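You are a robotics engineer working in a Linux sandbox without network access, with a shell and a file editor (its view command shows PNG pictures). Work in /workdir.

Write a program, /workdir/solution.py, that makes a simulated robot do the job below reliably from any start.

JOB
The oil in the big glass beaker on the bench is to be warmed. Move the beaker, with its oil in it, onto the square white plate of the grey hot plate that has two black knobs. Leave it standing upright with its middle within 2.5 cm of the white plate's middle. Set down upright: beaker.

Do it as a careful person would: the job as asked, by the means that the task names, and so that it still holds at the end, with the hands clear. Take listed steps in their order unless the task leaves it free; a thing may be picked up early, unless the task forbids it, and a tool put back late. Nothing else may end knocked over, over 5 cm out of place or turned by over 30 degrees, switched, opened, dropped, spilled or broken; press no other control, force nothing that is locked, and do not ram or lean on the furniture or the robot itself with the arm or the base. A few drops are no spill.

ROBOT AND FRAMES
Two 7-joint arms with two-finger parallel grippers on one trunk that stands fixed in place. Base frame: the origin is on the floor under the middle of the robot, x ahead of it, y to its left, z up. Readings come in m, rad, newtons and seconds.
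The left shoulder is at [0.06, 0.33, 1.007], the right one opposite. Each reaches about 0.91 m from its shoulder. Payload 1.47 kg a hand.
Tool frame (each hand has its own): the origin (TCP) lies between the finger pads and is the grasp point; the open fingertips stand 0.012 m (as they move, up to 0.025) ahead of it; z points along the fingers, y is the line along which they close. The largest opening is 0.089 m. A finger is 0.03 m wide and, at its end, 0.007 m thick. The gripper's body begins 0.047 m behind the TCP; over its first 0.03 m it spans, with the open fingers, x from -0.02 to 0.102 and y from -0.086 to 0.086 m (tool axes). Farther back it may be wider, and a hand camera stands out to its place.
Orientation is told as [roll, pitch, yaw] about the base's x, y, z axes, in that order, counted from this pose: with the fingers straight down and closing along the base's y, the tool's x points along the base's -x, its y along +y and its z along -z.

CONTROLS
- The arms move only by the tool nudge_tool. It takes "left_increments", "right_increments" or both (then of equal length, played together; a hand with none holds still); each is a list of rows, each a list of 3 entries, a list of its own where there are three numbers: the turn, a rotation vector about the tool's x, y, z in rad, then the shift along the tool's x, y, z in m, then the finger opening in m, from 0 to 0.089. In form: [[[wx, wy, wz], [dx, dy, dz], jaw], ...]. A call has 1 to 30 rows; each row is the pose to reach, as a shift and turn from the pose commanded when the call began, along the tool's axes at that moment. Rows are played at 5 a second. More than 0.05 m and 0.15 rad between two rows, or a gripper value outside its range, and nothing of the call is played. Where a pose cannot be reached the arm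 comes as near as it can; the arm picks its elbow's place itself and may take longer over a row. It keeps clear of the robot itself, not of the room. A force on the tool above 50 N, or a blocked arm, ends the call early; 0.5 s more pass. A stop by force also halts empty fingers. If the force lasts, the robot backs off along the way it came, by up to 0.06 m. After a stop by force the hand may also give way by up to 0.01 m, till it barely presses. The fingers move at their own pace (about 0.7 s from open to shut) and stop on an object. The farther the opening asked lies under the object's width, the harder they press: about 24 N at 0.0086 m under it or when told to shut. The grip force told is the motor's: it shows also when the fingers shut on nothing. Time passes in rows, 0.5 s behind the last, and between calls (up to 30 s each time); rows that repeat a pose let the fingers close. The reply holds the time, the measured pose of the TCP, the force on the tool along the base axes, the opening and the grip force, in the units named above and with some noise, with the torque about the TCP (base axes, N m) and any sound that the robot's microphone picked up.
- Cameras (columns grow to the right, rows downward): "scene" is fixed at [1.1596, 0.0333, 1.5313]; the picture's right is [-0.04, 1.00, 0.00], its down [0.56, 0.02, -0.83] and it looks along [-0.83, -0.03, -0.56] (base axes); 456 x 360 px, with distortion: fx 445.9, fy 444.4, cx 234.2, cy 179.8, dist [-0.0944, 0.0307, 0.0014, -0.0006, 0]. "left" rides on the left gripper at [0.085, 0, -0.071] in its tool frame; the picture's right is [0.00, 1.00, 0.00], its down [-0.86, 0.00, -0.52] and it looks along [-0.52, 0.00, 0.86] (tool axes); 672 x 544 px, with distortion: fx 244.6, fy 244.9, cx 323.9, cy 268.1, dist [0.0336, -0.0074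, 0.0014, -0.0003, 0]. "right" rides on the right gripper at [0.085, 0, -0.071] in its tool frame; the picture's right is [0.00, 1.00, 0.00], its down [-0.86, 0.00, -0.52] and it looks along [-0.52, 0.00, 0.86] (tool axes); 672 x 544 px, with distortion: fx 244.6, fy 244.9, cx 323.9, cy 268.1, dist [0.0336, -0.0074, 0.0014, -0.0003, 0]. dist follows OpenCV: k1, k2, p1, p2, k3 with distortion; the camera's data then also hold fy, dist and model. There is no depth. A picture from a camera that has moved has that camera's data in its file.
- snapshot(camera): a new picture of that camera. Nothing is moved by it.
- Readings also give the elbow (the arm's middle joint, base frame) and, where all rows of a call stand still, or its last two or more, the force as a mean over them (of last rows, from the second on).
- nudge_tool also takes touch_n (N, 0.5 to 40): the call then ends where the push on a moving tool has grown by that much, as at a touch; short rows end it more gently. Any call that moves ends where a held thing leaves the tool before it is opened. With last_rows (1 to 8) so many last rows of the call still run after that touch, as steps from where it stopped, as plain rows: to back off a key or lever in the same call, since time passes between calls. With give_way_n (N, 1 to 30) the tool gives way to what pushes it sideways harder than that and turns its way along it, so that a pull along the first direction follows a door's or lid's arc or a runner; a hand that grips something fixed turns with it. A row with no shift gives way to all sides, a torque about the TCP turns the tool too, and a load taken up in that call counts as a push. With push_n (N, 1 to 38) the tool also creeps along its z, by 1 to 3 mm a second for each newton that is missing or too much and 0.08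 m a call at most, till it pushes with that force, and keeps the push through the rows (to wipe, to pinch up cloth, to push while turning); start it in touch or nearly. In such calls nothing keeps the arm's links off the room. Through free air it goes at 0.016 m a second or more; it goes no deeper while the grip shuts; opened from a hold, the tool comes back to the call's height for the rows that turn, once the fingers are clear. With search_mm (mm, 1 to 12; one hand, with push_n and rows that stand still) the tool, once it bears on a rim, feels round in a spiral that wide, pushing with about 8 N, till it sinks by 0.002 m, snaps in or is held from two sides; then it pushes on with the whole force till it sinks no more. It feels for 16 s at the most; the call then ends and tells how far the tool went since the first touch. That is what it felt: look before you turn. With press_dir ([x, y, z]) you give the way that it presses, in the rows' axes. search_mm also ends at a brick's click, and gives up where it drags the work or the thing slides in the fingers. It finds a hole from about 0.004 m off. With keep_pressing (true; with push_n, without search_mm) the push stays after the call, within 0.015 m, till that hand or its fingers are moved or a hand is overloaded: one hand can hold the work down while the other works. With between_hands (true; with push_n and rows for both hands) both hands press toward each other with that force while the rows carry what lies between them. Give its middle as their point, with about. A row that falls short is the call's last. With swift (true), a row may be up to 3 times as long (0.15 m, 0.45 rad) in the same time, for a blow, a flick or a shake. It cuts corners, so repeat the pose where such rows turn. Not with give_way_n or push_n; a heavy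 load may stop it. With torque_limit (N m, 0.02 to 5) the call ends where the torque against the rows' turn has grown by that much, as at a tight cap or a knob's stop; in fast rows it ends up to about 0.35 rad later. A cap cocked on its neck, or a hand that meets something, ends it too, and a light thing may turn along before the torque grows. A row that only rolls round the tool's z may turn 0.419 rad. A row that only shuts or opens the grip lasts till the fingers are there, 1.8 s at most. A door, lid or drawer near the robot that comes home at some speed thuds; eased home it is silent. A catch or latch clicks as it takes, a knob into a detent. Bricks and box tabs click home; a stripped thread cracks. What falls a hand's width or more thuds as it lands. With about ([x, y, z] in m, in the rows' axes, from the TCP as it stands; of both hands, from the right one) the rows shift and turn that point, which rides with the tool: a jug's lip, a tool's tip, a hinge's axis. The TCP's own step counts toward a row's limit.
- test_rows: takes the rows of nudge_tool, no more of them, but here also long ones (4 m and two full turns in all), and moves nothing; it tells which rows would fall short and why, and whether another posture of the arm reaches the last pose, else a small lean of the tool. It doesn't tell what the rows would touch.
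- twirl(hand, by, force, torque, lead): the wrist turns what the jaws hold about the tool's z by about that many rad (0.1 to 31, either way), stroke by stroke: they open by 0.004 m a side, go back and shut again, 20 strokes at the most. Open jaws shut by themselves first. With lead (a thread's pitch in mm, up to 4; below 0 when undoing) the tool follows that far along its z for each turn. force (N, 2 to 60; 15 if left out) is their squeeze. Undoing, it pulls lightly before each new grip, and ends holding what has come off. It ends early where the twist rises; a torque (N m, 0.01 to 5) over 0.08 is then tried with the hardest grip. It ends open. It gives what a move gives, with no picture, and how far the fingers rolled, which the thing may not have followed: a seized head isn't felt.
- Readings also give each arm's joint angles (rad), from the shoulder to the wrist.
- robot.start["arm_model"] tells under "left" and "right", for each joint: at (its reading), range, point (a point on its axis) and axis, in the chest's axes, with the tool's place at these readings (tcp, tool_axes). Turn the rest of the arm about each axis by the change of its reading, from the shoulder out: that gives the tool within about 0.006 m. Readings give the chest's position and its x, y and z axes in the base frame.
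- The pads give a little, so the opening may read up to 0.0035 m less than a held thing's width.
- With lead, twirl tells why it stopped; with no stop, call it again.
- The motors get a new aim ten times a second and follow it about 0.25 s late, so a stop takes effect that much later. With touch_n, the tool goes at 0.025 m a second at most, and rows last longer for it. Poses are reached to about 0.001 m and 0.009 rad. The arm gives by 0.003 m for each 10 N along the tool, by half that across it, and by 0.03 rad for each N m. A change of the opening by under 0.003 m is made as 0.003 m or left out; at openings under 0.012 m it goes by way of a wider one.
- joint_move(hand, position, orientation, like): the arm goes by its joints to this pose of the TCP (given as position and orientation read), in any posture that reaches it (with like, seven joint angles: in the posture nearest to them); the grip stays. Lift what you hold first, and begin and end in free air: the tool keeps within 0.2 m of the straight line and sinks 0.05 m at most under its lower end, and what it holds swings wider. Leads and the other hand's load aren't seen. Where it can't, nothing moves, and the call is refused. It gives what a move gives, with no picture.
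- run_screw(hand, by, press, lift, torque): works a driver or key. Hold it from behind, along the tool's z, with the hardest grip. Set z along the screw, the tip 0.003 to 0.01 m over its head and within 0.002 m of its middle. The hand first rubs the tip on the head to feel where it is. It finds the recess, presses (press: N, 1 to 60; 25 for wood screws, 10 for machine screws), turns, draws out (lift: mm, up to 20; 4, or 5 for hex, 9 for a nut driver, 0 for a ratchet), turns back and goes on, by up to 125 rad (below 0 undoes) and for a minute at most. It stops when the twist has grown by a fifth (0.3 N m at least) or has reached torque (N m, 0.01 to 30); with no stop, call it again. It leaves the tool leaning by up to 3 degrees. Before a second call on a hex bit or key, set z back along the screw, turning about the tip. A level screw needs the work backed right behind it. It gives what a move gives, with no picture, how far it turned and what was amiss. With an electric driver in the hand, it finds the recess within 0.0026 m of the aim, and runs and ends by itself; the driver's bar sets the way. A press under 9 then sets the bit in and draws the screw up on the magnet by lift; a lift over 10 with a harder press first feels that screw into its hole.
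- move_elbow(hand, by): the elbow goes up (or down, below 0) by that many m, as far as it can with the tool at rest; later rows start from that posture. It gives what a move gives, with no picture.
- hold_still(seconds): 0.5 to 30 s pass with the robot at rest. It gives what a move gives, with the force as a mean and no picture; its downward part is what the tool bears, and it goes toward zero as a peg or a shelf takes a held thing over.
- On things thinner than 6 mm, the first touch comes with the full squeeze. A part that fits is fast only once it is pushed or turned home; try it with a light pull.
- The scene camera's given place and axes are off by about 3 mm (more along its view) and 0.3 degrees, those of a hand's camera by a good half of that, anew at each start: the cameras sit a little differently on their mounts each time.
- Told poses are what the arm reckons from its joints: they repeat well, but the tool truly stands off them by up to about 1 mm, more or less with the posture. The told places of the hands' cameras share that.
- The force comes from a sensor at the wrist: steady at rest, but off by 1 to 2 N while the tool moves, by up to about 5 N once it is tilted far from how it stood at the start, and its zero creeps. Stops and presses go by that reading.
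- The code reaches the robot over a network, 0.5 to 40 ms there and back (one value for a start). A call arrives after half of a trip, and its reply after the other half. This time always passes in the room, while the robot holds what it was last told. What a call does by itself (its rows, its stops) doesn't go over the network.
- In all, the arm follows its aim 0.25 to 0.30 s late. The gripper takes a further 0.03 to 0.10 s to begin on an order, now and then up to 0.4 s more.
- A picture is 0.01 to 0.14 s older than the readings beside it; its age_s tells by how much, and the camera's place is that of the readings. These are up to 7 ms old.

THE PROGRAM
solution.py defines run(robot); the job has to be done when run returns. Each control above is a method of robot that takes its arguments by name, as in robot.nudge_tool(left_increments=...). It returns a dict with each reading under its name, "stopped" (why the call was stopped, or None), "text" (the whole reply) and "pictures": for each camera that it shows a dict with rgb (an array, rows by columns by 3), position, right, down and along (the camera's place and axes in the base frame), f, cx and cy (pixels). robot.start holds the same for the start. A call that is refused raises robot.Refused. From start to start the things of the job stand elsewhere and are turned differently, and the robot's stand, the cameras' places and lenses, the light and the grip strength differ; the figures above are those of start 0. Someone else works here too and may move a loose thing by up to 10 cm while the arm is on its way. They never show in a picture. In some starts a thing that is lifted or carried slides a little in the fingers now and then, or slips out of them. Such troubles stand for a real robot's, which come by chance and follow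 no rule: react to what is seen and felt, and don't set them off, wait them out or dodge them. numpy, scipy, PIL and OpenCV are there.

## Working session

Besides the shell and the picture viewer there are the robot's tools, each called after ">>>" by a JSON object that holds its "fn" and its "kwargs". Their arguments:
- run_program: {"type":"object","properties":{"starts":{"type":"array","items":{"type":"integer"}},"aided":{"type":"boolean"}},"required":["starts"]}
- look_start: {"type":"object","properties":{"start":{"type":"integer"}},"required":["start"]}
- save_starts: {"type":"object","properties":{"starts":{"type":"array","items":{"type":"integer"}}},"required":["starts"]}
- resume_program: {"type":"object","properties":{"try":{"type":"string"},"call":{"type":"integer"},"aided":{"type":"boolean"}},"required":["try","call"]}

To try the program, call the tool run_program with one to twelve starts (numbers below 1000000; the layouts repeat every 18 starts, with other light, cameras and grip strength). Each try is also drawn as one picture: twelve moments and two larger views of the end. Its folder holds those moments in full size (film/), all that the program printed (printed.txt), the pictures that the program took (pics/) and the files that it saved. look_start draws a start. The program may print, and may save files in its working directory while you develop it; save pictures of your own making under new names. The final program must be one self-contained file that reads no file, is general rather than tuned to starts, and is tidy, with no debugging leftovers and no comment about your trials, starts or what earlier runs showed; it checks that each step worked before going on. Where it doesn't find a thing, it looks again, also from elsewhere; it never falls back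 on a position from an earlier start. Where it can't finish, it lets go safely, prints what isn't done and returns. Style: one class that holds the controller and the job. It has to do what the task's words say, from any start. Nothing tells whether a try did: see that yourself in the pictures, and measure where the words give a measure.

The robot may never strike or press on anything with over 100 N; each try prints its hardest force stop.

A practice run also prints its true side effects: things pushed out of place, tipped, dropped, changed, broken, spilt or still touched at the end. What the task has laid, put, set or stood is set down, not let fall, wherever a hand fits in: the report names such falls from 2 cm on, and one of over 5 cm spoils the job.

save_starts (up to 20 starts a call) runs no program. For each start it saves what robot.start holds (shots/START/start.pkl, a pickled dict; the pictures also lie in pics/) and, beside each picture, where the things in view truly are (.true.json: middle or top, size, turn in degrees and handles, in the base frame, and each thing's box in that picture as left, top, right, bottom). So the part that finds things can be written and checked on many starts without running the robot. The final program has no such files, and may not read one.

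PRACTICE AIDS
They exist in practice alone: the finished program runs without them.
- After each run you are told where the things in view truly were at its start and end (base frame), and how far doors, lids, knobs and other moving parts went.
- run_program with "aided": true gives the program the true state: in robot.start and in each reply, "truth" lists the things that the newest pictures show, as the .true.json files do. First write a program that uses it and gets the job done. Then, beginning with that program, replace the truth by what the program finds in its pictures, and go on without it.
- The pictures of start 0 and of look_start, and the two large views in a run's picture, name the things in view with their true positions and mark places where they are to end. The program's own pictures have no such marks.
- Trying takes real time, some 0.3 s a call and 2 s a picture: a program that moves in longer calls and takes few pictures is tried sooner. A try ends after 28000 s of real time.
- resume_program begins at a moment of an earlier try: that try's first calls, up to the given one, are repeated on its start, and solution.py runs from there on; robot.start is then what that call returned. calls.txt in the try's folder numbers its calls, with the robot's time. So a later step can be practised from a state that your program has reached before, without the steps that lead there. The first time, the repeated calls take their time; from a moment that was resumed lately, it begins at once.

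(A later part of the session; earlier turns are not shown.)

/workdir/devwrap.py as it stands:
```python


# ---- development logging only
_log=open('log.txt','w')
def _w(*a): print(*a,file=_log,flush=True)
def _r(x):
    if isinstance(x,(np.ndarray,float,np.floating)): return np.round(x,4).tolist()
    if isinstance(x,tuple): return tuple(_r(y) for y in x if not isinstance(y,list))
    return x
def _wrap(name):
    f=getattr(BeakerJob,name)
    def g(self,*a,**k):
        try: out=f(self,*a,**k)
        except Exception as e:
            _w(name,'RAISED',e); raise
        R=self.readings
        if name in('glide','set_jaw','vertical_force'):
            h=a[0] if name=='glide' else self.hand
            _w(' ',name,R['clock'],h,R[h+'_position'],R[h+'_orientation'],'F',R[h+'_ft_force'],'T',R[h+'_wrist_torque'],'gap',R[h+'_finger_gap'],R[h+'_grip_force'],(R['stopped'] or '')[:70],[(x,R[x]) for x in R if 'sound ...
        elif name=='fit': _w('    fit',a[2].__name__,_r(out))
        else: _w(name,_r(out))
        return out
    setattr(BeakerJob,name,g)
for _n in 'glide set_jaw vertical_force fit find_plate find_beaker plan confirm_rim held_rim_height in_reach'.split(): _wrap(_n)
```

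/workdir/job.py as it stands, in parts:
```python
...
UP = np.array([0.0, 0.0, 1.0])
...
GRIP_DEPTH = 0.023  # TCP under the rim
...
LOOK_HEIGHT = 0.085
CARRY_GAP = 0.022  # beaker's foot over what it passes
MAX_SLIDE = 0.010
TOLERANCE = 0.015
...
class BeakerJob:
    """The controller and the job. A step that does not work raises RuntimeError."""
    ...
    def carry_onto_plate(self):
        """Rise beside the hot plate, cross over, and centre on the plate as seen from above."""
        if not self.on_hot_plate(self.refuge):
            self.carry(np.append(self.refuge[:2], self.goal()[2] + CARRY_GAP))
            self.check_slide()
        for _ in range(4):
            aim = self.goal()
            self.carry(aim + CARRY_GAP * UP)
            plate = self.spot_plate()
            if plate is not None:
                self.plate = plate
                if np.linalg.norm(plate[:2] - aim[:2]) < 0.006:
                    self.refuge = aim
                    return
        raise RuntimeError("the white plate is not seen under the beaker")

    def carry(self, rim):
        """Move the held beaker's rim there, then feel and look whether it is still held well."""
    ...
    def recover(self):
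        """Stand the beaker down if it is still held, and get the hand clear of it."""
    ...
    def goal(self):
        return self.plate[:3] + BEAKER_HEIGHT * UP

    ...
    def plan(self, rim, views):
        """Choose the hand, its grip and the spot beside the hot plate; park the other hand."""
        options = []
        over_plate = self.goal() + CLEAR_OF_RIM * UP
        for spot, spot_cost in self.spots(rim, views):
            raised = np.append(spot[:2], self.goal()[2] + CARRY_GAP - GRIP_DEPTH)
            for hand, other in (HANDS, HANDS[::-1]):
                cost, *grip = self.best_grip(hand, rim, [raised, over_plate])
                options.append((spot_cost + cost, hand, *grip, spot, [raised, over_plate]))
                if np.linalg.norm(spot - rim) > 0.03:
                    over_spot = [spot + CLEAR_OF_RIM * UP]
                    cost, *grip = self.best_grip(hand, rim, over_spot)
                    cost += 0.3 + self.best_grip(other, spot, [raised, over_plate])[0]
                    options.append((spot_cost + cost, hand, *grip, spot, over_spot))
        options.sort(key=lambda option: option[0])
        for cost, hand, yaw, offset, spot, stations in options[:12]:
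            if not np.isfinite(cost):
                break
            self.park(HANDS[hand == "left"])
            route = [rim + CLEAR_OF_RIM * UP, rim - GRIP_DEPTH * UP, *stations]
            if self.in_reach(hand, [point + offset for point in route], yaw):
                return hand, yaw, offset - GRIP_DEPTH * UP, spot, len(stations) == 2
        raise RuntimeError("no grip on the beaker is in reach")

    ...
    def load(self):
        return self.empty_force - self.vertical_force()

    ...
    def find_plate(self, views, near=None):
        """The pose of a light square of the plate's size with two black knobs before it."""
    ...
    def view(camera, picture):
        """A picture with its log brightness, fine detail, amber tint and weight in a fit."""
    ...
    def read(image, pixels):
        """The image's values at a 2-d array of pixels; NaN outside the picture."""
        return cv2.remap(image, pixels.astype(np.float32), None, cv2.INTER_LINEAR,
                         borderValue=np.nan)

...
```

```bash
cd /workdir && for d in runs/006_* runs/007_* runs/008_*; do echo "$d first beaker: $(grep -m1 '^find_beaker' $d/log.txt | cut -d' ' -f2-) | held $(grep held_rim $d/log.txt | awk '{print $2}' | tr '\n' ' ')"; done; ls runs/005_start1; cat runs/005_start1/calls.txt | cut -c1-200 | head -40; cat runs/005_start1/printed.txt | cut -c1-260 | tail -25
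```

```text
runs/006_start1 first beaker: [0.481, 0.2107, 0.9875] | held 0.0182 0.0203 0.0183 0.0218 0.018 0.0183 
runs/006_start12 first beaker: [0.6014, 0.1335, 0.9833] | held 0.0196 0.0198 0.0183 0.0219 0.018 
runs/006_start2 first beaker: [0.658, 0.1577, 0.986] | held 0.0197 0.0215 0.017 0.0181 0.0184 0.0181 
runs/006_start4 first beaker: [0.5569, 0.2521, 0.9823] | held 0.0179 0.0184 0.0145 0.0193 0.0187 0.0181 0.0194 0.0184 0.0137 
runs/007_start108 first beaker: [0.5307, 0.225, 0.9846] | held 0.0178 0.0193 0.0199 0.0185 0.0193 0.0194 
runs/007_start109 first beaker: [0.4842, 0.2081, 0.9833] | held 0.0183 0.0183 0.0189 0.0217 0.0186 
runs/007_start110 first beaker: [0.6566, 0.1618, 0.9843] | held 0.0192 0.0213 0.016 0.0178 0.0189 
runs/007_start111 first beaker: [0.5636, 0.3048, 0.9872] | held 0.0192 0.0185 0.0169 0.018 0.0178 0.0185 
runs/007_start112 first beaker: [0.555, 0.2549, 0.9798] | held 0.0181 0.0151 0.0122 0.0184 0.0159 0.0165 
runs/007_start113 first beaker: [0.5826, 0.0412, 0.9849] | held 0.0184 0.0186 0.0191 
runs/007_start114 first beaker: [0.5273, 0.2903, 0.9839] | held 0.0184 0.0186 0.0187 0.0189 0.0189 0.0192 
runs/007_start115 first beaker: [0.4583, 0.3133, 0.9887] | held 0.0144 0.0185 0.0178 0.0177 0.0179 0.0181 
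runs/007_start116 first beaker: [0.4468, 0.1793, 0.9814] | held 0.0158 0.0176 0.0175 0.0176 
runs/008_start117 first beaker: [0.5582, 0.1213, 0.9862] | held 0.0195 0.0205 0.0203 0.0196 
runs/008_start118 first beaker: [0.5394, 0.3219, 0.9881] | held 0.0189 0.0185 0.019 0.0195 0.0195 0.0198 
runs/008_start119 first beaker: [0.5402, 0.2173, 0.9819] | held 0.0194 0.0189 0.0195 0.0183 0.0179 0.0188 
runs/008_start120 first beaker: [0.6004, 0.1301, 0.9821] | held 0.0184 0.0196 0.0185 0.0184 0.0183 
runs/008_start121 first beaker: [0.578, 0.0924, 0.987] | held 0.019 0.019 0.0167 0.0175 
runs/008_start122 first beaker: [0.4661, 0.1723, 0.9863] | held 0.0211 0.0192 0.0179 0.0183 
runs/008_start123 first beaker: [0.5614, 0.092, 0.9844] | held 0.018 0.0182 0.0186 
runs/008_start124 first beaker: [0.5241, 0.1248, 0.9887] | held 0.0188 0.0176 0.0184 
runs/008_start125 first beaker: [0.4901, 0.1061, 0.9843] | held 0.0181 0.0193 0.0193 0.019 
calls.txt
film
film.png
pics
printed.txt
shots.pkl
solution.py
1 2.0 s nudge_tool
2 2.0 s snapshot
3 3.7 s nudge_tool
4 6.1 s nudge_tool
5 6.1 s snapshot
6 7.6 s nudge_tool
7 7.6 s snapshot
8 10.6 s nudge_tool
9 10.6 s snapshot
10 12.2 s nudge_tool
11 13.5 s nudge_tool
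12 14.5 s hold_still
13 14.5 s snapshot
14 18.7 s nudge_tool
15 18.7 s snapshot
16 18.7 s snapshot
17 21.3 s nudge_tool
18 22.2 s nudge_tool
19 23.5 s nudge_tool
20 25.3 s nudge_tool
21 25.3 s snapshot
22 29.4 s nudge_tool
23 32.8 s nudge_tool
24 32.8 s snapshot
25 34.3 s nudge_tool
26 34.4 s snapshot
27 37.3 s nudge_tool
28 37.3 s snapshot
29 38.9 s nudge_tool
30 40.2 s nudge_tool
31 41.2 s hold_still
32 41.2 s snapshot
33 43.3 s nudge_tool
34 43.3 s snapshot
35 47.2 s nudge_tool
36 47.2 s snapshot
37 47.2 s snapshot
38 50.2 s nudge_tool
39 51.7 s nudge_tool
40 53.7 s nudge_tool
park 3.7  [0.3601, -0.33, 1.1992] F [0.4, 0.1, -0.2] T [-0.01, 0.06, 0.0] gap 0.0888 0.1 [0.482, 0.212, 0.923] 0 15.0 []
over 6.1  [0.4505, 0.2432, 1.0697] F [-0.2, 0.0, 0.1] T [-0.01, -0.03, 0.0] gap 0.0396 0.0 [0.482, 0.212, 0.923] 0 15.0 []
low 7.6  [0.4506, 0.2424, 1.015] F [0.0, 0.3, -0.3] T [-0.05, -0.01, 0.01] gap 0.0399 0.0 [0.482, 0.212, 0.923] 0 15.0 []
down 10.6  [0.4503, 0.2424, 0.9623] F [-0.1, -0.1, -0.1] T [0.01, -0.02, -0.01] gap 0.0396 0.0 [0.482, 0.212, 0.923] 0 15.0 []
grip 12.2  [0.4502, 0.2424, 0.9624] F [-0.8, 0.0, 0.2] T [-0.12, -0.1, -0.05] gap 0.0056 25.2 [0.482, 0.212, 0.923] 0 15.0 []
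lift 13.5  [0.4508, 0.2429, 0.9824] F [-0.1, -0.1, -4.9] T [0.15, 0.13, -0.02] gap 0.0056 25.7 [0.482, 0.214, 0.941] 2 16.0 []
still 14.5  [0.4507, 0.2428, 0.982] F [-0.1, -0.2, -4.8] T [0.16, 0.12, -0.02] gap 0.0056 25.1 [0.482, 0.214, 0.941] 2 16.0 []
carry 18.7  [0.449, 0.0208, 0.9835] F [0.0, -0.1, -4.7] T [0.15, 0.15, -0.01] gap 0.004 24.5 [0.48, -0.009, 0.941] 1 12.0 []
set 21.3 stopped in row 10 (left hand): the force on the tool changed by as much as was asked; the  [0.4498, 0.0206, 0.9638] F [0.0, 0.1, -2.3] T [0.04, 0.01, -0.01] gap 0.004 24.1 [0.481, -0.01, 0.923] 0 11.0 []
settle 22.2  [0.4494, 0.0208, 0.9643] F [0.1, 0.0, -1.0] T [-0.1, -0.08, 0.0] gap 0.004 24.0 [0.481, -0.01, 0.923] 0 11.0 []
grip 23.5  [0.4493, 0.0205, 0.9622] F [-0.1, 0.0, 0.1] T [-0.01, -0.02, -0.01] gap 0.0399 0.0 [0.48, -0.009, 0.923] 0 11.0 []
up 25.3  [0.4483, 0.0206, 1.0182] F [0.0, 0.0, -0.3] T [0.0, 0.0, -0.01] gap 0.0399 0.1 [0.48, -0.009, 0.923] 0 11.0 []
park 29.4  [0.3283, 0.4003, 1.1986] F [-0.1, -0.2, -0.1] T [0.02, -0.03, -0.01] gap 0.0888 0.0 [0.48, -0.009, 0.923] 0 11.0 []
over 32.8  [0.4429, -0.0325, 1.0703] F [0.1, 0.0, -0.1] T [0.0, 0.02, 0.01] gap 0.0399 0.1 [0.48, -0.009, 0.923] 0 11.0 []
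low 34.3  [0.4437, -0.0333, 1.0147] F [-0.2, 0.1, 0.0] T [-0.02, -0.02, 0.0] gap 0.0399 0.1 [0.48, -0.009, 0.923] 0 11.0 []
down 37.3  [0.4434, -0.0319, 0.9617] F [-0.1, -0.1, -0.1] T [0.01, -0.01, 0.0] gap 0.0399 0.1 [0.48, -0.009, 0.923] 0 11.0 []
grip 38.9  [0.4434, -0.0319, 0.9617] F [0.0, -0.4, 0.1] T [0.1, -0.16, 0.01] gap 0.0043 24.8 [0.48, -0.01, 0.923] 0 11.0 []
lift 40.2  [0.4421, -0.0331, 0.9823] F [0.0, -0.1, -4.9] T [-0.09, 0.17, 0.01] gap 0.0043 24.5 [0.478, -0.011, 0.942] 2 12.0 []
still 41.2  [0.442, -0.0331, 0.982] F [-0.1, 0.1, -4.7] T [-0.12, 0.15, 0.01] gap 0.0043 25.1 [0.478, -0.011, 0.941] 2 12.0 []
lift2 43.3 stopped in row 8 (right hand): the held thing left the tool; the commanded pose is now the [0.4432, -0.0331, 1.0679] F [-0.2, 0.1, -0.2] T [0.0, -0.02, 0.0] gap 0.0 20.9 [0.453, -0.054, 0.923] 0 1.0 []
carry 47.2  [0.5226, -0.2238, 1.0825] F [-0.1, 0.0, 0.3] T [0.0, 0.0, 0.01] gap 0.0 21.5 [0.453, -0.054, 0.923] 0 1.0 []
set 50.2  [0.5231, -0.2236, 1.0516] F [-0.2, 0.0, 0.1] T [0.0, -0.03, 0.0] gap 0.0 21.0 [0.453, -0.054, 0.923] 0 1.0 []
grip 51.7  [0.5231, -0.2236, 1.0516] F [-0.2, 0.0, 0.1] T [0.01, -0.02, 0.0] gap 0.0399 0.1 [0.453, -0.054, 0.923] 0 1.0 []
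up 53.7  [0.5226, -0.2237, 1.1171] F [0.0, 0.0, 0.0] T [0.01, 0.0, 0.01] gap 0.0399 0.0 [0.453, -0.054, 0.923] 0 1.0 []
away 56.6  [0.44, -0.25, 1.1801] F [-0.3, 0.1, 0.0] T [-0.01, -0.06, 0.0] gap 0.0888 0.0 [0.453, -0.054, 0.923] 0 1.0 []
```

View /workdir/runs/007_start111/film.png

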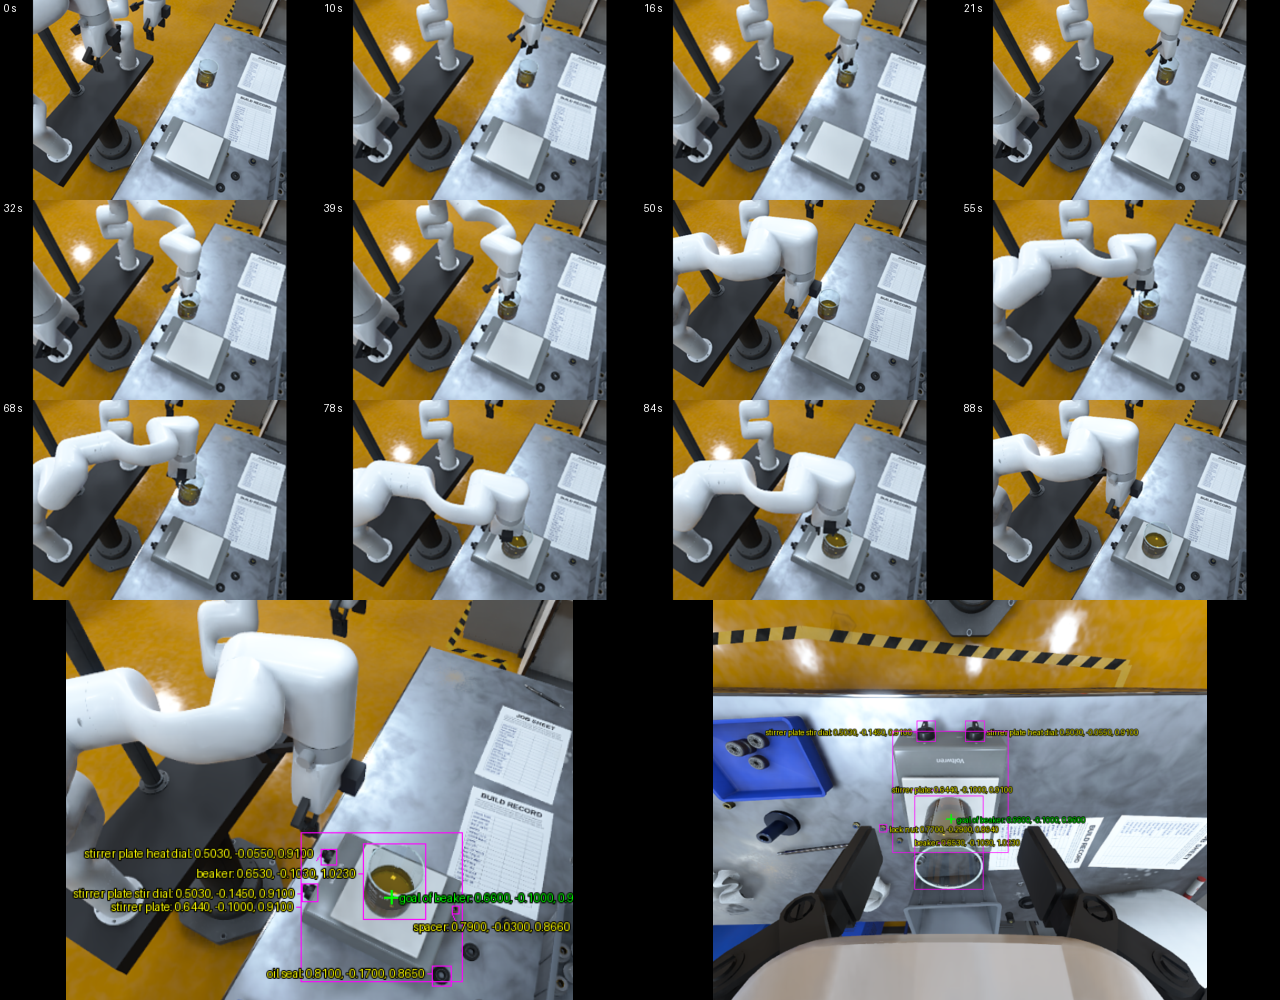

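```bash
cd /workdir && cat > devresume.py <<'EOF'


# ---- development only: resume after the drop of try 005_start1
import pickle
def run(robot):
    print(sorted(robot.start.keys()))
    s=pickle.load(open('/workdir/shots/1/start.pkl','rb'))
    for k in ('arm_model','chest position','pictures'):
        if not robot.start.get(k): robot.start[k]=s[k]
    robot.start['pictures']=s['pictures']
    job=BeakerJob(robot)
    job.plate=job.find_plate([job.view(c,p) for c,p in s['pictures'].items()])
    job.hand='right'; job.yaw=robot.start['right_orientation'][2]; job.jaw['right']=0.0
    job.refuge=np.array([0.48,-0.01,0.985]); job.grip_offset=np.array([-0.037,-0.023,-0.023])
    job.recover()
    job.run()
EOF
cat job.py devwrap.py devresume.py > solution.py
```

```text
(no output)
```

>>> {"fn": "resume_program", "kwargs": {"try": "005_start1", "call": 33}}

```text
start 1: the program ran to its end; ended at 131 s after 73 calls; force stops 0; side effects: none; picture: runs/009_start1/film.png
truly, at the start (base frame, m): beaker middle [0.482, 0.212, 0.923], turned 15.0 degrees; plate top [0.56, -0.2, 0.96], turned -90.0 degrees; stirrer plate heat dial middle [0.403, -0.155, 0.91], turned to 270.0 degrees (shut 270.0, open 0.0); stirrer plate stir dial middle [0.403, -0.245, 0.91], turned to 0.0 degrees (shut 0.0, open 180.0); stirrer plate middle [0.544, -0.2, 0.91], turned -90.0 degrees
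truly, at the end (base frame, m): beaker middle [0.557, -0.199, 1.023], turned 5.0 degrees; plate top [0.56, -0.2, 0.96], turned -90.0 degrees; stirrer plate heat dial middle [0.403, -0.155, 0.91], turned to 270.0 degrees (shut 270.0, open 0.0); stirrer plate stir dial middle [0.403, -0.245, 0.91], turned to 0.0 degrees (shut 0.0, open 180.0); stirrer plate middle [0.544, -0.2, 0.91], turned -90.0 degrees; spacer middle [0.69, -0.13, 0.866], turned 23.0 degrees; oil seal middle [0.71, -0.27, 0.865], turned -102.0 degrees; lock nut middle [0.67, -0.39, 0.864], turned -42.0 degrees
truly, parts that move: stirrer plate heat dial turns from 270 (shut) to 0 (open) degrees: 270 at the start, 270 to 270 on the way, 270 at the end; stirrer plate stir dial turns from 0 (shut) to 180 (open) degrees: 0 at the start, 0 to 0 on the way, 0 at the end
['arm_model', 'chest axes', 'chest position', 'clock', 'left_elbow', 'left_finger_gap', 'left_ft_force', 'left_grip_force', 'left_joint angles', 'left_orientation', 'left_position', 'left_wrist_torque', 'pictures', "right joints allow a turn about the tool's z of", 'right_elbow', 'right_finger_gap', 'right_ft_force', 'right_grip_force', 'right_joint angles', 'right_orientation', 'right_position', 'right_wrist_torque', 'stopped', 'stopped in row 8 (right hand)', 'text']
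Setback: the beaker has slid in the fingers
Done: the beaker stands 4 mm from the plate's middle.
```

```bash
cd /workdir && grep -v "^    fit" runs/009_start1/log.txt | cut -c1-230; sed -n 30,40p runs/009_start1/calls.txt
```

```text
find_plate [0.5583, -0.1994, 0.961, 0.0019]
  set_jaw 46.1 right [0.4435, -0.033, 1.068] [0.002, 0.002, -0.997] F [-0.2, 0.0, -0.1] T [-0.01, -0.03, 0.0] gap 0.0399 0.0  
  glide 48.0 right [0.4431, -0.0333, 1.121] [0.002, 0.002, -0.997] F [-0.1, 0.0, 0.0] T [-0.01, -0.01, 0.0] gap 0.0399 0.0  
  glide 49.1 left [0.3601, 0.3301, 1.217] [0.005, 0.0, 0.005] F [0.0, -0.2, -0.1] T [0.02, 0.01, -0.01] gap 0.0888 0.1  
  glide 52.1 right [0.4181, -0.1989, 1.1809] [-0.003, -0.002, 0.0] F [-0.2, 0.1, -0.1] T [-0.01, -0.02, 0.0] gap 0.0399 0.0  
  glide 53.0 right [0.4189, -0.1995, 1.1821] [0.002, 0.002, 0.0] F [-0.3, 0.1, -0.1] T [-0.02, -0.04, 0.0] gap 0.0888 0.0  
find_plate [0.5583, -0.1998, 0.9588, -0.0015]
find_beaker [0.4507, -0.055, 0.9879]
in_reach True
plan ('right', -1.4, [-0.0434, -0.0075, -0.023], [0.5586, -0.0098, 0.9879], True)
  glide 57.5 right [0.4073, -0.0623, 1.0718] [0.002, -0.002, -1.398] F [-0.3, -0.1, 0.0] T [0.01, -0.03, 0.0] gap 0.0403 0.1  
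confirm_rim [0.4542, -0.0512, 0.9871]
  glide 59.1 right [0.4104, -0.0596, 1.022] [0.002, -0.002, -1.398] F [0.2, 0.0, 0.5] T [0.0, 0.03, 0.0] gap 0.0403 0.1  
confirm_rim [0.4539, -0.0508, 0.9871]
  glide 62.8 right [0.4107, -0.0582, 0.9647] [-0.002, 0.002, -1.401] F [-0.1, 0.0, 0.0] T [0.0, -0.01, 0.0] gap 0.0403 0.0  
confirm_rim [0.4526, -0.0504, 0.9873]
  vertical_force 63.9 right [0.4107, -0.0582, 0.9649] [-0.002, 0.002, -1.401] F [-0.2, 0.0, 0.0] T [0.01, -0.02, 0.0] gap 0.0403 0.0  
  set_jaw 65.6 right [0.4108, -0.0581, 0.9649] [0.005, 0.0, -1.4] F [0.2, 0.8, 0.0] T [-0.05, -0.23, 0.06] gap 0.0076 26.0  
  glide 68.0 right [0.4099, -0.0585, 0.985] [-0.014, 0.0, -1.402] F [0.0, 0.0, -1.0] T [-0.03, 0.18, 0.0] gap 0.0076 26.1  
  vertical_force 69.0 right [0.4101, -0.0585, 0.9851] [-0.014, 0.0, -1.402] F [-0.1, 0.1, -4.7] T [-0.05, 0.18, 0.01] gap 0.0076 26.1  
held_rim_height -0.0008
  vertical_force 70.1 right [0.4101, -0.0585, 0.9851] [-0.014, 0.0, -1.402] F [-0.1, 0.0, -4.8] T [-0.04, 0.17, 0.0] gap 0.0076 25.8  
  vertical_force 71.1 right [0.4101, -0.0585, 0.9851] [-0.014, 0.0, -1.402] F [-0.1, -0.1, -4.7] T [-0.01, 0.18, 0.01] gap 0.0076 26.4  
  glide 72.0 right [0.4113, -0.0588, 0.9851] [-0.002, 0.002, -1.4] F [-0.1, 0.0, -4.6] T [-0.04, 0.19, 0.0] gap 0.0076 25.8  
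  vertical_force 73.0 right [0.4115, -0.0587, 0.9852] [-0.002, 0.002, -1.4] F [0.1, 0.1, -4.6] T [-0.05, 0.21, 0.01] gap 0.0076 25.6  
  glide 75.0 right [0.4126, -0.058, 0.9817] [0.009, 0.004, -1.4] F [-0.2, -0.1, -0.5] T [0.0, -0.13, 0.01] gap 0.0076 25.7 stopped in row 8 (right hand): the force on the tool changed by as muc 
  vertical_force 76.0 right [0.4117, -0.0587, 0.9815] [0.01, 0.004, -1.4] F [0.2, 0.7, -0.3] T [0.01, -0.02, 0.04] gap 0.0076 25.8  
  set_jaw 78.6 right [0.4118, -0.0587, 0.9805] [0.004, -0.002, -1.4] F [-0.2, 0.2, -0.1] T [-0.03, -0.02, 0.01] gap 0.0399 0.1  
  glide 80.7 right [0.4114, -0.0591, 1.0379] [0.0, 0.005, -1.399] F [-0.1, -0.1, -0.1] T [0.01, 0.0, 0.0] gap 0.0399 0.1  
  glide 82.4 right [0.4107, -0.059, 1.1188] [0.002, -0.005, -1.4] F [-0.1, 0.0, -0.2] T [-0.01, -0.02, 0.0] gap 0.0399 0.1  
  glide 86.4 right [0.4182, -0.1997, 1.1789] [0.002, 0.0, -0.002] F [-0.1, 0.2, -0.1] T [-0.03, -0.01, 0.0] gap 0.0399 0.0  
  glide 87.3 right [0.4183, -0.1998, 1.1789] [0.002, 0.0, -0.002] F [-0.1, 0.2, -0.2] T [-0.04, -0.01, 0.0] gap 0.0884 0.0  
find_plate [0.5584, -0.1995, 0.9588, -0.0008]
find_beaker [0.4523, -0.0512, 0.9881]
in_reach True
plan ('right', -1.4, [-0.0434, -0.0075, -0.023], [0.5785, -0.0095, 0.9881], True)
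  glide 91.8 right [0.4092, -0.0589, 1.072] [-0.005, -0.001, -1.403] F [0.0, 0.0, 0.0] T [0.0, 0.0, 0.01] gap 0.0399 0.0  
confirm_rim [0.4558, -0.0475, 0.9867]
  glide 93.3 right [0.4122, -0.055, 1.0222] [0.001, 0.004, -1.393] F [-0.1, 0.1, 0.0] T [-0.01, -0.02, 0.01] gap 0.0399 0.0  
confirm_rim [0.4555, -0.0474, 0.9868]
  glide 97.1 right [0.4124, -0.055, 0.9641] [0.002, 0.0, -1.4] F [-0.2, 0.1, -0.1] T [-0.01, -0.03, 0.01] gap 0.0399 0.1  
confirm_rim [0.4541, -0.0466, 0.9873]
  vertical_force 98.2 right [0.4124, -0.0551, 0.9641] [0.004, 0.0, -1.4] F [-0.1, 0.0, -0.1] T [0.0, -0.01, 0.0] gap 0.0399 0.0  
  set_jaw 99.9 right [0.4124, -0.055, 0.964] [0.007, 0.0, -1.398] F [-0.8, 0.1, 0.1] T [-0.05, -0.16, 0.02] gap 0.0076 25.6  
  glide 101.4 right [0.4126, -0.0548, 0.9851] [-0.007, -0.009, -1.4] F [-0.1, 0.1, -4.7] T [-0.05, 0.18, 0.01] gap 0.0079 26.0  
  vertical_force 102.4 right [0.4126, -0.0548, 0.9851] [-0.007, -0.009, -1.4] F [-0.1, 0.1, -4.8] T [-0.05, 0.17, 0.0] gap 0.0079 25.8  
held_rim_height 0.0168
find_plate [0.5631, -0.1985, 0.9594, -0.0027]
  glide 105.2 right [0.5357, -0.0173, 0.9865] [0.003, 0.004, -1.407] F [-0.2, 0.0, -4.8] T [-0.03, 0.16, 0.0] gap 0.0076 26.4  
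  vertical_force 106.2 right [0.5353, -0.0173, 0.9865] [0.003, 0.004, -1.407] F [-0.3, 0.1, -4.9] T [-0.05, 0.16, 0.0] gap 0.0076 25.7  
held_rim_height 0.0153
  glide 108.2 right [0.5356, -0.0173, 1.0837] [-0.004, 0.003, -1.398] F [-0.3, 0.4, -4.8] T [-0.09, 0.17, -0.01] gap 0.0076 26.3  
  vertical_force 109.2 right [0.5355, -0.0178, 1.0843] [-0.002, 0.003, -1.398] F [-0.2, 0.2, -4.7] T [-0.07, 0.17, 0.0] gap 0.0076 25.9  
held_rim_height 0.0131
  glide 112.9 right [0.5153, -0.2072, 1.0868] [0.003, -0.004, -1.398] F [-0.2, 0.2, -4.4] T [-0.07, 0.17, -0.01] gap 0.0076 25.5  
  vertical_force 113.9 right [0.5151, -0.2069, 1.0866] [0.003, -0.004, -1.398] F [0.0, 0.1, -4.7] T [-0.05, 0.2, 0.0] gap 0.0076 26.1  
held_rim_height 0.0143
find_plate [0.5615, -0.1975, 0.9601, 0.0018]
  vertical_force 115.1 right [0.5151, -0.2069, 1.0866] [0.003, -0.004, -1.398] F [0.0, 0.2, -4.7] T [-0.07, 0.2, 0.01] gap 0.0076 26.1  
  glide 117.9 right [0.515, -0.2069, 1.0696] [0.008, -0.002, -1.398] F [0.2, 0.2, -3.9] T [-0.01, 0.08, 0.01] gap 0.0076 25.8 stopped in row 11 (right hand): the force on the tool changed by as mu 
  vertical_force 118.9 right [0.515, -0.2069, 1.0702] [0.006, -0.002, -1.398] F [-0.5, 0.1, -3.0] T [-0.03, 0.07, 0.01] gap 0.0076 26.0  
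  glide 119.9 right [0.515, -0.207, 1.0705] [0.003, 0.003, -1.398] F [-1.0, -0.3, -0.7] T [-0.05, -0.08, -0.02] gap 0.0076 25.6  
  vertical_force 120.9 right [0.5148, -0.207, 1.0704] [0.003, 0.003, -1.398] F [-1.0, -0.3, -0.4] T [-0.04, -0.1, -0.02] gap 0.0076 25.8  
  set_jaw 123.2 right [0.5148, -0.207, 1.0703] [0.003, 0.003, -1.398] F [-0.2, 0.1, -0.2] T [-0.01, -0.03, 0.01] gap 0.0399 0.0  
  glide 125.2 right [0.5155, -0.2072, 1.1186] [-0.014, 0.0, -1.407] F [-0.1, 0.1, -0.2] T [-0.02, -0.01, 0.0] gap 0.0399 0.1  
  glide 129.1 right [0.4208, -0.1972, 1.1797] [-0.002, -0.007, 0.004] F [-0.1, 0.0, 0.0] T [0.0, 0.0, 0.0] gap 0.0399 0.1  
  glide 130.6 right [0.4214, -0.1978, 1.1799] [0.003, -0.002, 0.004] F [0.0, 0.2, 0.0] T [-0.03, 0.02, 0.0] gap 0.0884 0.1  
find_plate [0.5578, -0.1996, 0.9589, -0.0007]
find_beaker [0.5544, -0.1983, 1.0856]
30 40.2 s nudge_tool
31 41.2 s hold_still
32 41.2 s snapshot
33 43.3 s nudge_tool
34 46.1 s nudge_tool
35 48.0 s nudge_tool
36 49.1 s nudge_tool
37 52.1 s nudge_tool
38 53.0 s nudge_tool
39 53.0 s snapshot
40 53.0 s snapshot
```

View /workdir/runs/009_start1/film.png

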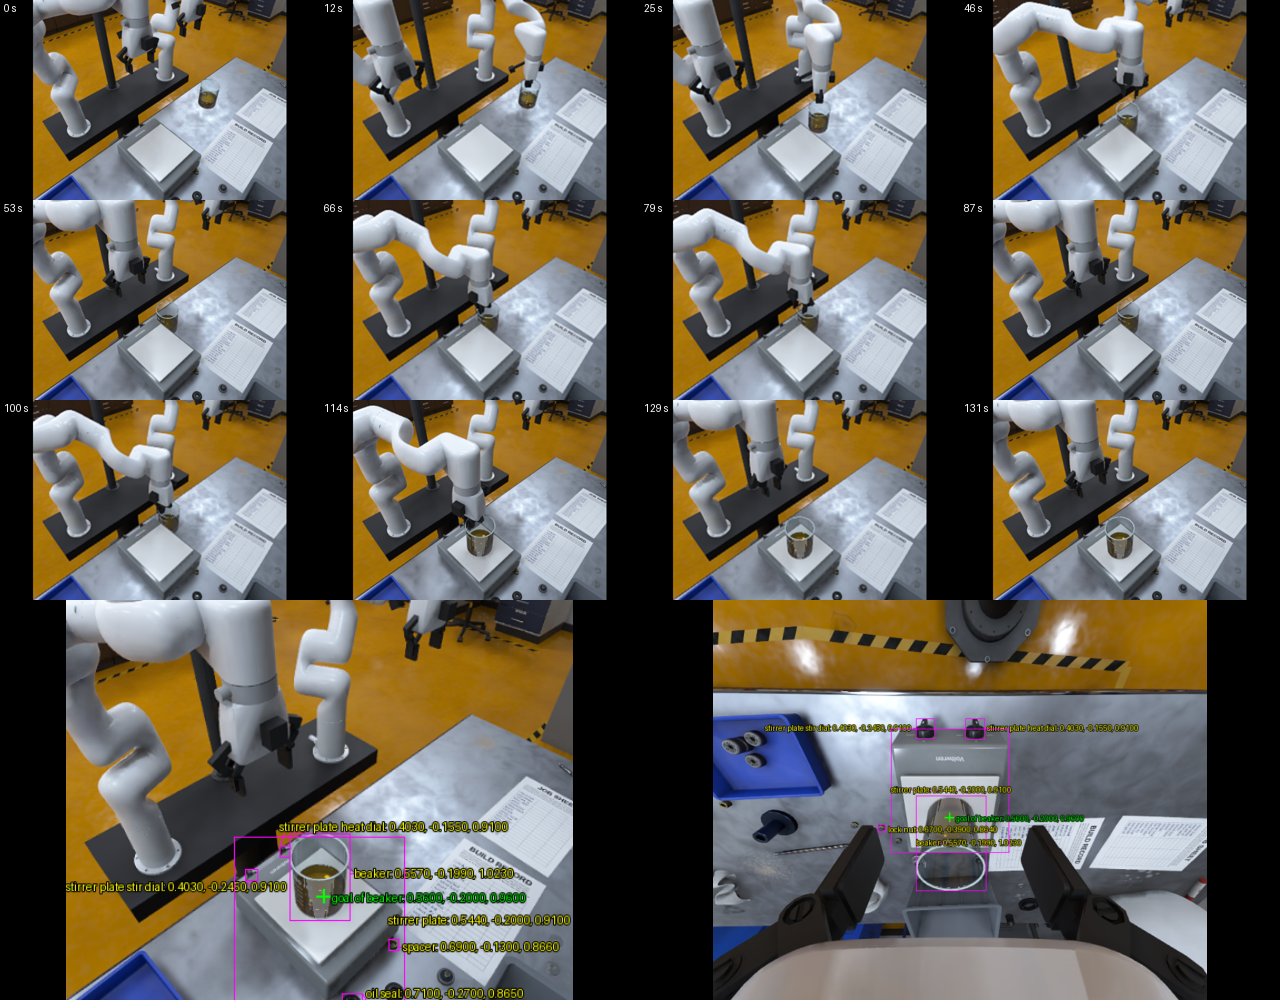

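```bash
cd /workdir && python3 - <<'EOF'
s=open('job.py').read()
s=s.replace('''CARRY_GAP = 0.022  # beaker's foot over what it passes
''','''CARRY_GAP = 0.022  # beaker's foot over the bench
CROSSING_GAP = 0.035  # beaker's foot over the plate's edge
''')
s=s.replace("self.carry(np.append(self.refuge[:2], self.goal()[2] + CARRY_GAP))","self.carry(np.append(self.refuge[:2], self.goal()[2] + CROSSING_GAP))")
s=s.replace("self.carry(aim + CARRY_GAP * UP)","self.carry(aim + CROSSING_GAP * UP)")
s=s.replace("raised = np.append(spot[:2], self.goal()[2] + CARRY_GAP - GRIP_DEPTH)","raised = np.append(spot[:2], self.goal()[2] + CROSSING_GAP - GRIP_DEPTH)")
open('job.py','w').write(s)
EOF
cat > devfault.py <<'EOF'


# ---- development only: injected faults to exercise the recovery paths
_st=dict(beaker=0,drop=0,plate=0,onto=0)
_fb=BeakerJob.find_beaker
def _find_beaker(self,views):
    r=_fb(self,views); _st['beaker']+=1
    if r is not None and _st['beaker']==1: print('INJECT wrong beaker place'); return r+[-0.04,0.06,0]
    return r
BeakerJob.find_beaker=_find_beaker
_pk=BeakerJob.pick_up
def _pick_up(self,*a):
    _pk(self,*a); _st['drop']+=1
    if _st['drop']==1:
        print('INJECT low drop')
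        self.robot.nudge_tool(**{f'{self.hand}_increments':[[[0,0,0],[0,0,0],0.03]]*3})
        self.readings=self.robot.nudge_tool(**{f'{self.hand}_increments':[[[0,0,0],[0,0,0],0.0]]*3})
BeakerJob.pick_up=_pick_up
_on=BeakerJob.carry_onto_plate
def _onto(self):
    _on(self); _st['onto']+=1
    if _st['onto']==1:
        print('INJECT off-centre set-down')
        self.refuge=self.refuge+[-0.02,0.025,0]; self.carry(self.refuge+CROSSING_GAP*UP)
BeakerJob.carry_onto_plate=_onto
EOF
cat job.py devwrap.py devfault.py > solution.py
```

```text
(no output)
```

>>> {"fn": "run_program", "kwargs": {"starts": [200,205,211,214], "aided": true}}

```text
start 200: the program ran to its end; ended at 136 s after 116 calls; force stops 0; side effects: none; picture: runs/010_start200/film.png
truly, at the start (base frame, m): beaker middle [0.658, 0.16, 0.923], turned 21.0 degrees; plate top [0.66, -0.1, 0.96], turned -90.0 degrees; stirrer plate stir dial middle [0.503, -0.145, 0.91], turned to 0.0 degrees (shut 0.0, open 180.0); stirrer plate heat dial middle [0.503, -0.055, 0.91], turned to 270.0 degrees (shut 270.0, open 0.0); stirrer plate middle [0.644, -0.1, 0.91], turned -90.0 degrees
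truly, at the end (base frame, m): beaker middle [0.657, -0.1, 1.023], turned 24.0 degrees; plate top [0.66, -0.1, 0.96], turned -90.0 degrees; stirrer plate heat dial middle [0.503, -0.055, 0.91], turned to 270.0 degrees (shut 270.0, open 0.0); stirrer plate stir dial middle [0.503, -0.145, 0.91], turned to 0.0 degrees (shut 0.0, open 180.0); stirrer plate middle [0.644, -0.1, 0.91], turned -90.0 degrees; spacer middle [0.79, -0.03, 0.866], turned 23.0 degrees; oil seal middle [0.81, -0.17, 0.865], turned -102.0 degrees; lock nut middle [0.77, -0.29, 0.864], turned -42.0 degrees
truly, parts that move: stirrer plate stir dial turns from 0 (shut) to 180 (open) degrees: 0 at the start, 0 to 0 on the way, 0 at the end; stirrer plate heat dial turns from 270 (shut) to 0 (open) degrees: 270 at the start, 270 to 270 on the way, 270 at the end
INJECT wrong beaker place
Setback: the beaker is not where it was seen
INJECT low drop
Setback: the hand no longer bears the beaker
INJECT off-centre set-down
Done: the beaker stands 1 mm from the plate's middle.

start 205: the program ran to its end; ended at 132 s after 118 calls; force stops 0; side effects: none; picture: runs/010_start205/film.png
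truly, at the start (base frame, m): beaker middle [0.458, 0.315, 0.923], turned 172.0 degrees; plate top [0.61, -0.15, 0.96], turned -90.0 degrees; stirrer plate heat dial middle [0.453, -0.105, 0.91], turned to 270.0 degrees (shut 270.0, open 0.0); stirrer plate stir dial middle [0.453, -0.195, 0.91], turned to 0.0 degrees (shut 0.0, open 180.0); stirrer plate middle [0.595, -0.15, 0.91], turned -90.0 degrees
truly, at the end (base frame, m): beaker middle [0.606, -0.15, 1.023], turned 173.0 degrees; plate top [0.61, -0.15, 0.96], turned -90.0 degrees; stirrer plate heat dial middle [0.453, -0.105, 0.91], turned to 270.0 degrees (shut 270.0, open 0.0); stirrer plate stir dial middle [0.453, -0.195, 0.91], turned to 0.0 degrees (shut 0.0, open 180.0); stirrer plate middle [0.595, -0.15, 0.91], turned -90.0 degrees; spacer middle [0.74, -0.08, 0.866], turned 23.0 degrees; oil seal middle [0.76, -0.22, 0.865], turned -102.0 degrees; lock nut middle [0.72, -0.34, 0.864], turned -42.0 degrees
truly, parts that move: stirrer plate heat dial turns from 270 (shut) to 0 (open) degrees: 270 at the start, 270 to 270 on the way, 270 at the end; stirrer plate stir dial turns from 0 (shut) to 180 (open) degrees: 0 at the start, 0 to 0 on the way, 0 at the end
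INJECT wrong beaker place
Setback: the beaker is not where it was seen
INJECT low drop
Setback: the hand no longer bears the beaker
INJECT off-centre set-down
Done: the beaker stands 2 mm from the plate's middle.

start 211: the program ran to its end; ended at 118 s after 108 calls; force stops 0; side effects: none; picture: runs/010_start211/film.png
truly, at the start (base frame, m): beaker middle [0.578, 0.094, 0.923], turned 49.0 degrees; plate top [0.66, -0.2, 0.96], turned -90.0 degrees; stirrer plate heat dial middle [0.503, -0.155, 0.91], turned to 270.0 degrees (shut 270.0, open 0.0); stirrer plate stir dial middle [0.503, -0.245, 0.91], turned to 0.0 degrees (shut 0.0, open 180.0)
truly, at the end (base frame, m): beaker middle [0.659, -0.201, 1.023], turned 56.0 degrees; plate top [0.66, -0.2, 0.96], turned -90.0 degrees; stirrer plate heat dial middle [0.503, -0.155, 0.91], turned to 270.0 degrees (shut 270.0, open 0.0); stirrer plate stir dial middle [0.503, -0.245, 0.91], turned to 0.0 degrees (shut 0.0, open 180.0); stirrer plate middle [0.644, -0.2, 0.91], turned -90.0 degrees; spacer middle [0.79, -0.13, 0.866], turned 23.0 degrees; oil seal middle [0.81, -0.27, 0.865], turned -102.0 degrees; lock nut middle [0.77, -0.39, 0.864], turned -42.0 degrees
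truly, parts that move: stirrer plate heat dial turns from 270 (shut) to 0 (open) degrees: 270 at the start, 270 to 270 on the way, 270 at the end; stirrer plate stir dial turns from 0 (shut) to 180 (open) degrees: 0 at the start, 0 to 0 on the way, 0 at the end
INJECT wrong beaker place
Setback: the beaker is not where it was seen
INJECT low drop
Setback: the hand no longer bears the beaker
INJECT off-centre set-down
Done: the beaker stands 2 mm from the plate's middle.

start 214: the program ran to its end; ended at 132 s after 116 calls; force stops 0; side effects: none; picture: runs/010_start214/film.png
truly, at the start (base frame, m): beaker middle [0.526, 0.124, 0.923], turned 179.0 degrees; plate top [0.61, -0.1, 0.96], turned -90.0 degrees; stirrer plate stir dial middle [0.453, -0.145, 0.91], turned to 0.0 degrees (shut 0.0, open 180.0); stirrer plate heat dial middle [0.453, -0.055, 0.91], turned to 270.0 degrees (shut 270.0, open 0.0); stirrer plate middle [0.595, -0.1, 0.91], turned -90.0 degrees
truly, at the end (base frame, m): beaker middle [0.609, -0.1, 1.023], turned -179.0 degrees; plate top [0.61, -0.1, 0.96], turned -90.0 degrees; stirrer plate heat dial middle [0.453, -0.055, 0.91], turned to 270.0 degrees (shut 270.0, open 0.0); stirrer plate stir dial middle [0.453, -0.145, 0.91], turned to 0.0 degrees (shut 0.0, open 180.0); stirrer plate middle [0.595, -0.1, 0.91], turned -90.0 degrees; oil seal middle [0.76, -0.17, 0.865], turned -102.0 degrees; lock nut middle [0.72, -0.29, 0.864], turned -42.0 degrees
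truly, parts that move: stirrer plate stir dial turns from 0 (shut) to 180 (open) degrees: 0 at the start, 0 to 0 on the way, 0 at the end; stirrer plate heat dial turns from 270 (shut) to 0 (open) degrees: 270 at the start, 270 to 270 on the way, 270 at the end
INJECT wrong beaker place
Setback: the beaker is not where it was seen
INJECT low drop
Setback: the beaker has slid in the fingers
INJECT off-centre set-down
Done: the beaker stands 0 mm from the plate's middle.
```

```bash
cd /workdir && grep -v "^    fit" runs/010_start205/log.txt | cut -c1-210 | sed -n 18,45p; echo ....; grep -v "^    fit" runs/010_start200/log.txt | cut -c1-210 | tail -32
```

```text
in_reach True
plan ('left', 0.9, [-0.0345, 0.0274, -0.023], [0.5667, 0.0403, 0.9894], False)
  glide 23.5 left [0.4199, 0.3431, 1.074] [0.0, 0.002, 0.904] F [0.2, 0.1, 0.2] T [-0.02, 0.03, -0.01] gap 0.0404 0.1  
confirm_rim [0.4568, 0.316, 0.9849]
  glide 25.1 left [0.4226, 0.3445, 1.0206] [0.0, 0.002, 0.902] F [0.1, 0.1, 0.1] T [-0.02, 0.02, 0.0] gap 0.0404 0.0  
confirm_rim [0.4568, 0.316, 0.9848]
  glide 29.0 left [0.4224, 0.3424, 0.9622] [-0.002, -0.002, 0.897] F [0.1, -0.1, 0.1] T [0.01, 0.02, 0.01] gap 0.0404 0.0  
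confirm_rim [0.4563, 0.3157, 0.9838]
  vertical_force 30.1 left [0.4225, 0.3424, 0.9623] [-0.002, -0.002, 0.897] F [-0.1, 0.1, 0.1] T [-0.02, -0.01, 0.0] gap 0.0404 0.0  
  set_jaw 31.9 left [0.4224, 0.3424, 0.9624] [-0.004, -0.002, 0.897] F [0.3, 0.1, 0.2] T [-0.14, -0.12, 0.02] gap 0.0072 19.9  
  glide 33.4 left [0.4216, 0.3435, 0.9834] [0.005, -0.002, 0.897] F [0.0, 0.1, -4.6] T [0.1, 0.16, -0.01] gap 0.0072 19.6  
  vertical_force 34.5 left [0.4217, 0.3436, 0.9831] [0.005, -0.002, 0.897] F [-0.2, 0.2, -4.7] T [0.1, 0.14, -0.01] gap 0.0072 19.8  
held_rim_height 0.0172
find_plate [0.6041, -0.1515, 0.9607, 0.0036]
  glide 40.8 left [0.4772, 0.2051, 0.9836] [0.002, 0.0, 0.897] F [-0.3, 0.8, 0.3] T [-0.16, -0.1, 0.01] gap 0.0048 19.2  
  vertical_force 41.8 left [0.4771, 0.2053, 0.9834] [0.0, 0.0, 0.897] F [0.1, -0.3, 0.1] T [-0.21, -0.09, -0.02] gap 0.0048 18.8  
  vertical_force 42.8 left [0.4772, 0.2054, 0.9834] [0.0, 0.0, 0.897] F [0.1, -0.3, 0.2] T [-0.22, -0.09, -0.03] gap 0.0048 19.7  
  set_jaw 44.4 left [0.4772, 0.2054, 0.9834] [0.0, 0.0, 0.897] F [0.1, 0.3, 0.3] T [-0.05, 0.02, -0.01] gap 0.04 0.1  
  glide 46.6 left [0.4771, 0.205, 1.0412] [0.005, -0.005, 0.906] F [0.1, 0.0, 0.4] T [0.0, 0.03, -0.01] gap 0.04 0.1  
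  glide 48.1 left [0.4767, 0.2056, 1.1182] [0.0, 0.0, 0.906] F [0.1, 0.1, 0.0] T [-0.01, 0.01, 0.0] gap 0.04 0.1  
  glide 50.9 left [0.361, 0.3302, 1.2162] [-0.007, -0.002, -0.003] F [-0.2, 0.1, 0.1] T [-0.02, -0.02, -0.01] gap 0.04 0.1  
  glide 51.9 left [0.3603, 0.3301, 1.2175] [0.005, 0.004, -0.004] F [-0.1, 0.0, 0.2] T [0.0, 0.0, -0.01] gap 0.0888 0.1  
  glide 54.0 right [0.4675, -0.1492, 1.1775] [0.0, 0.0, 0.0] F [0.0, 0.1, 0.5] T [-0.02, 0.01, 0.0] gap 0.0888 0.2  
find_plate [0.6074, -0.1495, 0.958, 0.0035]
find_beaker [0.5103, 0.1796, 0.9837]
in_reach True
plan ('right', -0.8, [-0.0316, -0.0307, -0.023], [0.5067, 0.0401, 0.9837], True)
  glide 57.6 right [0.4724, 0.1424, 1.0694] [0.0, -0.004, -0.799] F [-0.3, -0.1, 0.5] T [0.03, -0.07, 0.01] gap 0.0396 0.0  
....
find_plate [0.6586, -0.1007, 0.9583, -0.0072]
find_beaker [0.639, -0.0763, 1.0831]
in_reach True
plan ('right', -1.2, [-0.041, -0.0159, -0.023], [0.639, -0.0763, 1.0831], True)
  glide 103.3 right [0.5727, -0.1045, 1.1688] [0.0, -0.002, -1.197] F [0.2, -0.6, 0.2] T [0.1, 0.04, 0.0] gap 0.0399 0.0  
confirm_rim [0.6366, -0.0732, 1.0886]
  glide 105.0 right [0.5963, -0.0884, 1.1233] [0.0, -0.003, -1.206] F [0.2, -0.1, 0.3] T [0.02, 0.03, 0.01] gap 0.0399 0.1  
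confirm_rim [0.6375, -0.0729, 1.088]
  glide 108.7 right [0.5953, -0.0889, 1.0661] [0.0, -0.002, -1.197] F [0.2, -0.4, 0.2] T [0.06, 0.04, 0.0] gap 0.0399 0.2  
confirm_rim [0.6297, -0.0717, 1.0914]
  vertical_force 109.8 right [0.5954, -0.089, 1.0661] [0.0, -0.002, -1.197] F [0.2, -0.3, 0.4] T [0.04, 0.03, 0.0] gap 0.0399 0.0  
  set_jaw 111.6 right [0.5955, -0.0892, 1.0662] [0.005, -0.002, -1.199] F [-1.1, -0.5, 2.4] T [-0.12, -0.19, -0.03] gap 0.0076 28.0  
  glide 113.2 right [0.5955, -0.0892, 1.0866] [-0.007, 0.005, -1.198] F [0.2, -0.5, -4.1] T [0.02, 0.19, 0.0] gap 0.0076 28.1  
  vertical_force 114.2 right [0.5956, -0.0894, 1.0866] [-0.007, 0.005, -1.198] F [0.2, -0.4, -4.4] T [-0.01, 0.22, 0.0] gap 0.0076 28.0  
held_rim_height 0.0173
  glide 115.6 right [0.6172, -0.1167, 1.095] [-0.002, -0.002, -1.197] F [0.2, -0.4, -4.4] T [-0.02, 0.22, 0.0] gap 0.0076 27.5  
  vertical_force 116.6 right [0.6172, -0.1169, 1.0952] [-0.002, -0.002, -1.197] F [0.3, -0.6, -4.7] T [0.03, 0.23, 0.0] gap 0.0076 28.2  
held_rim_height 0.0177
find_plate [0.6599, -0.0986, 0.9574, -0.0008]
  vertical_force 118.0 right [0.6172, -0.1169, 1.0951] [-0.002, -0.002, -1.197] F [0.0, -0.4, -4.5] T [0.0, 0.19, 0.0] gap 0.0076 28.0  
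  glide 121.6 right [0.6177, -0.1168, 1.0681] [0.002, 0.002, -1.206] F [0.4, -0.5, -4.2] T [0.0, 0.23, 0.0] gap 0.0076 28.0 stopped in row 15 (right hand): the force on the tool changed by as mu 
  vertical_force 122.6 right [0.6178, -0.1168, 1.0681] [0.002, 0.002, -1.206] F [0.3, -0.3, -4.4] T [-0.02, 0.22, 0.0] gap 0.0076 27.8  
  glide 123.5 right [0.6178, -0.1173, 1.0681] [0.002, 0.002, -1.197] F [0.0, -1.0, -2.7] T [0.01, 0.13, -0.03] gap 0.0076 27.7  
  vertical_force 124.6 right [0.6177, -0.1172, 1.068] [0.002, 0.0, -1.197] F [0.3, -0.9, -2.6] T [0.0, 0.09, -0.04] gap 0.0076 28.1  
  glide 125.5 right [0.6176, -0.1158, 1.0675] [0.005, 0.0, -1.199] F [-0.2, -1.1, -0.9] T [0.08, 0.06, -0.02] gap 0.0076 28.0  
  vertical_force 126.5 right [0.6176, -0.1159, 1.0675] [0.005, 0.0, -1.199] F [-0.4, -0.9, -0.3] T [0.08, 0.05, 0.0] gap 0.0076 27.5  
  set_jaw 129.2 right [0.6177, -0.1159, 1.0675] [0.003, 0.0, -1.199] F [0.3, -0.8, 0.1] T [0.12, 0.04, 0.0] gap 0.0397 0.0  
  glide 131.1 right [0.6178, -0.1157, 1.116] [-0.002, -0.003, -1.197] F [0.5, -0.8, 0.2] T [0.13, 0.08, 0.0] gap 0.0397 0.1  
  glide 134.7 right [0.5203, -0.0988, 1.1772] [0.0, 0.0, -0.007] F [0.2, -0.7, -0.1] T [0.1, 0.04, 0.0] gap 0.0397 0.0  
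  glide 135.6 right [0.5204, -0.0988, 1.1773] [0.0, 0.0, 0.003] F [0.4, -0.2, 0.0] T [0.03, 0.07, 0.0] gap 0.0888 0.0  
find_plate [0.6585, -0.1007, 0.9583, -0.0047]
find_beaker [0.659, -0.1004, 1.0837]
```

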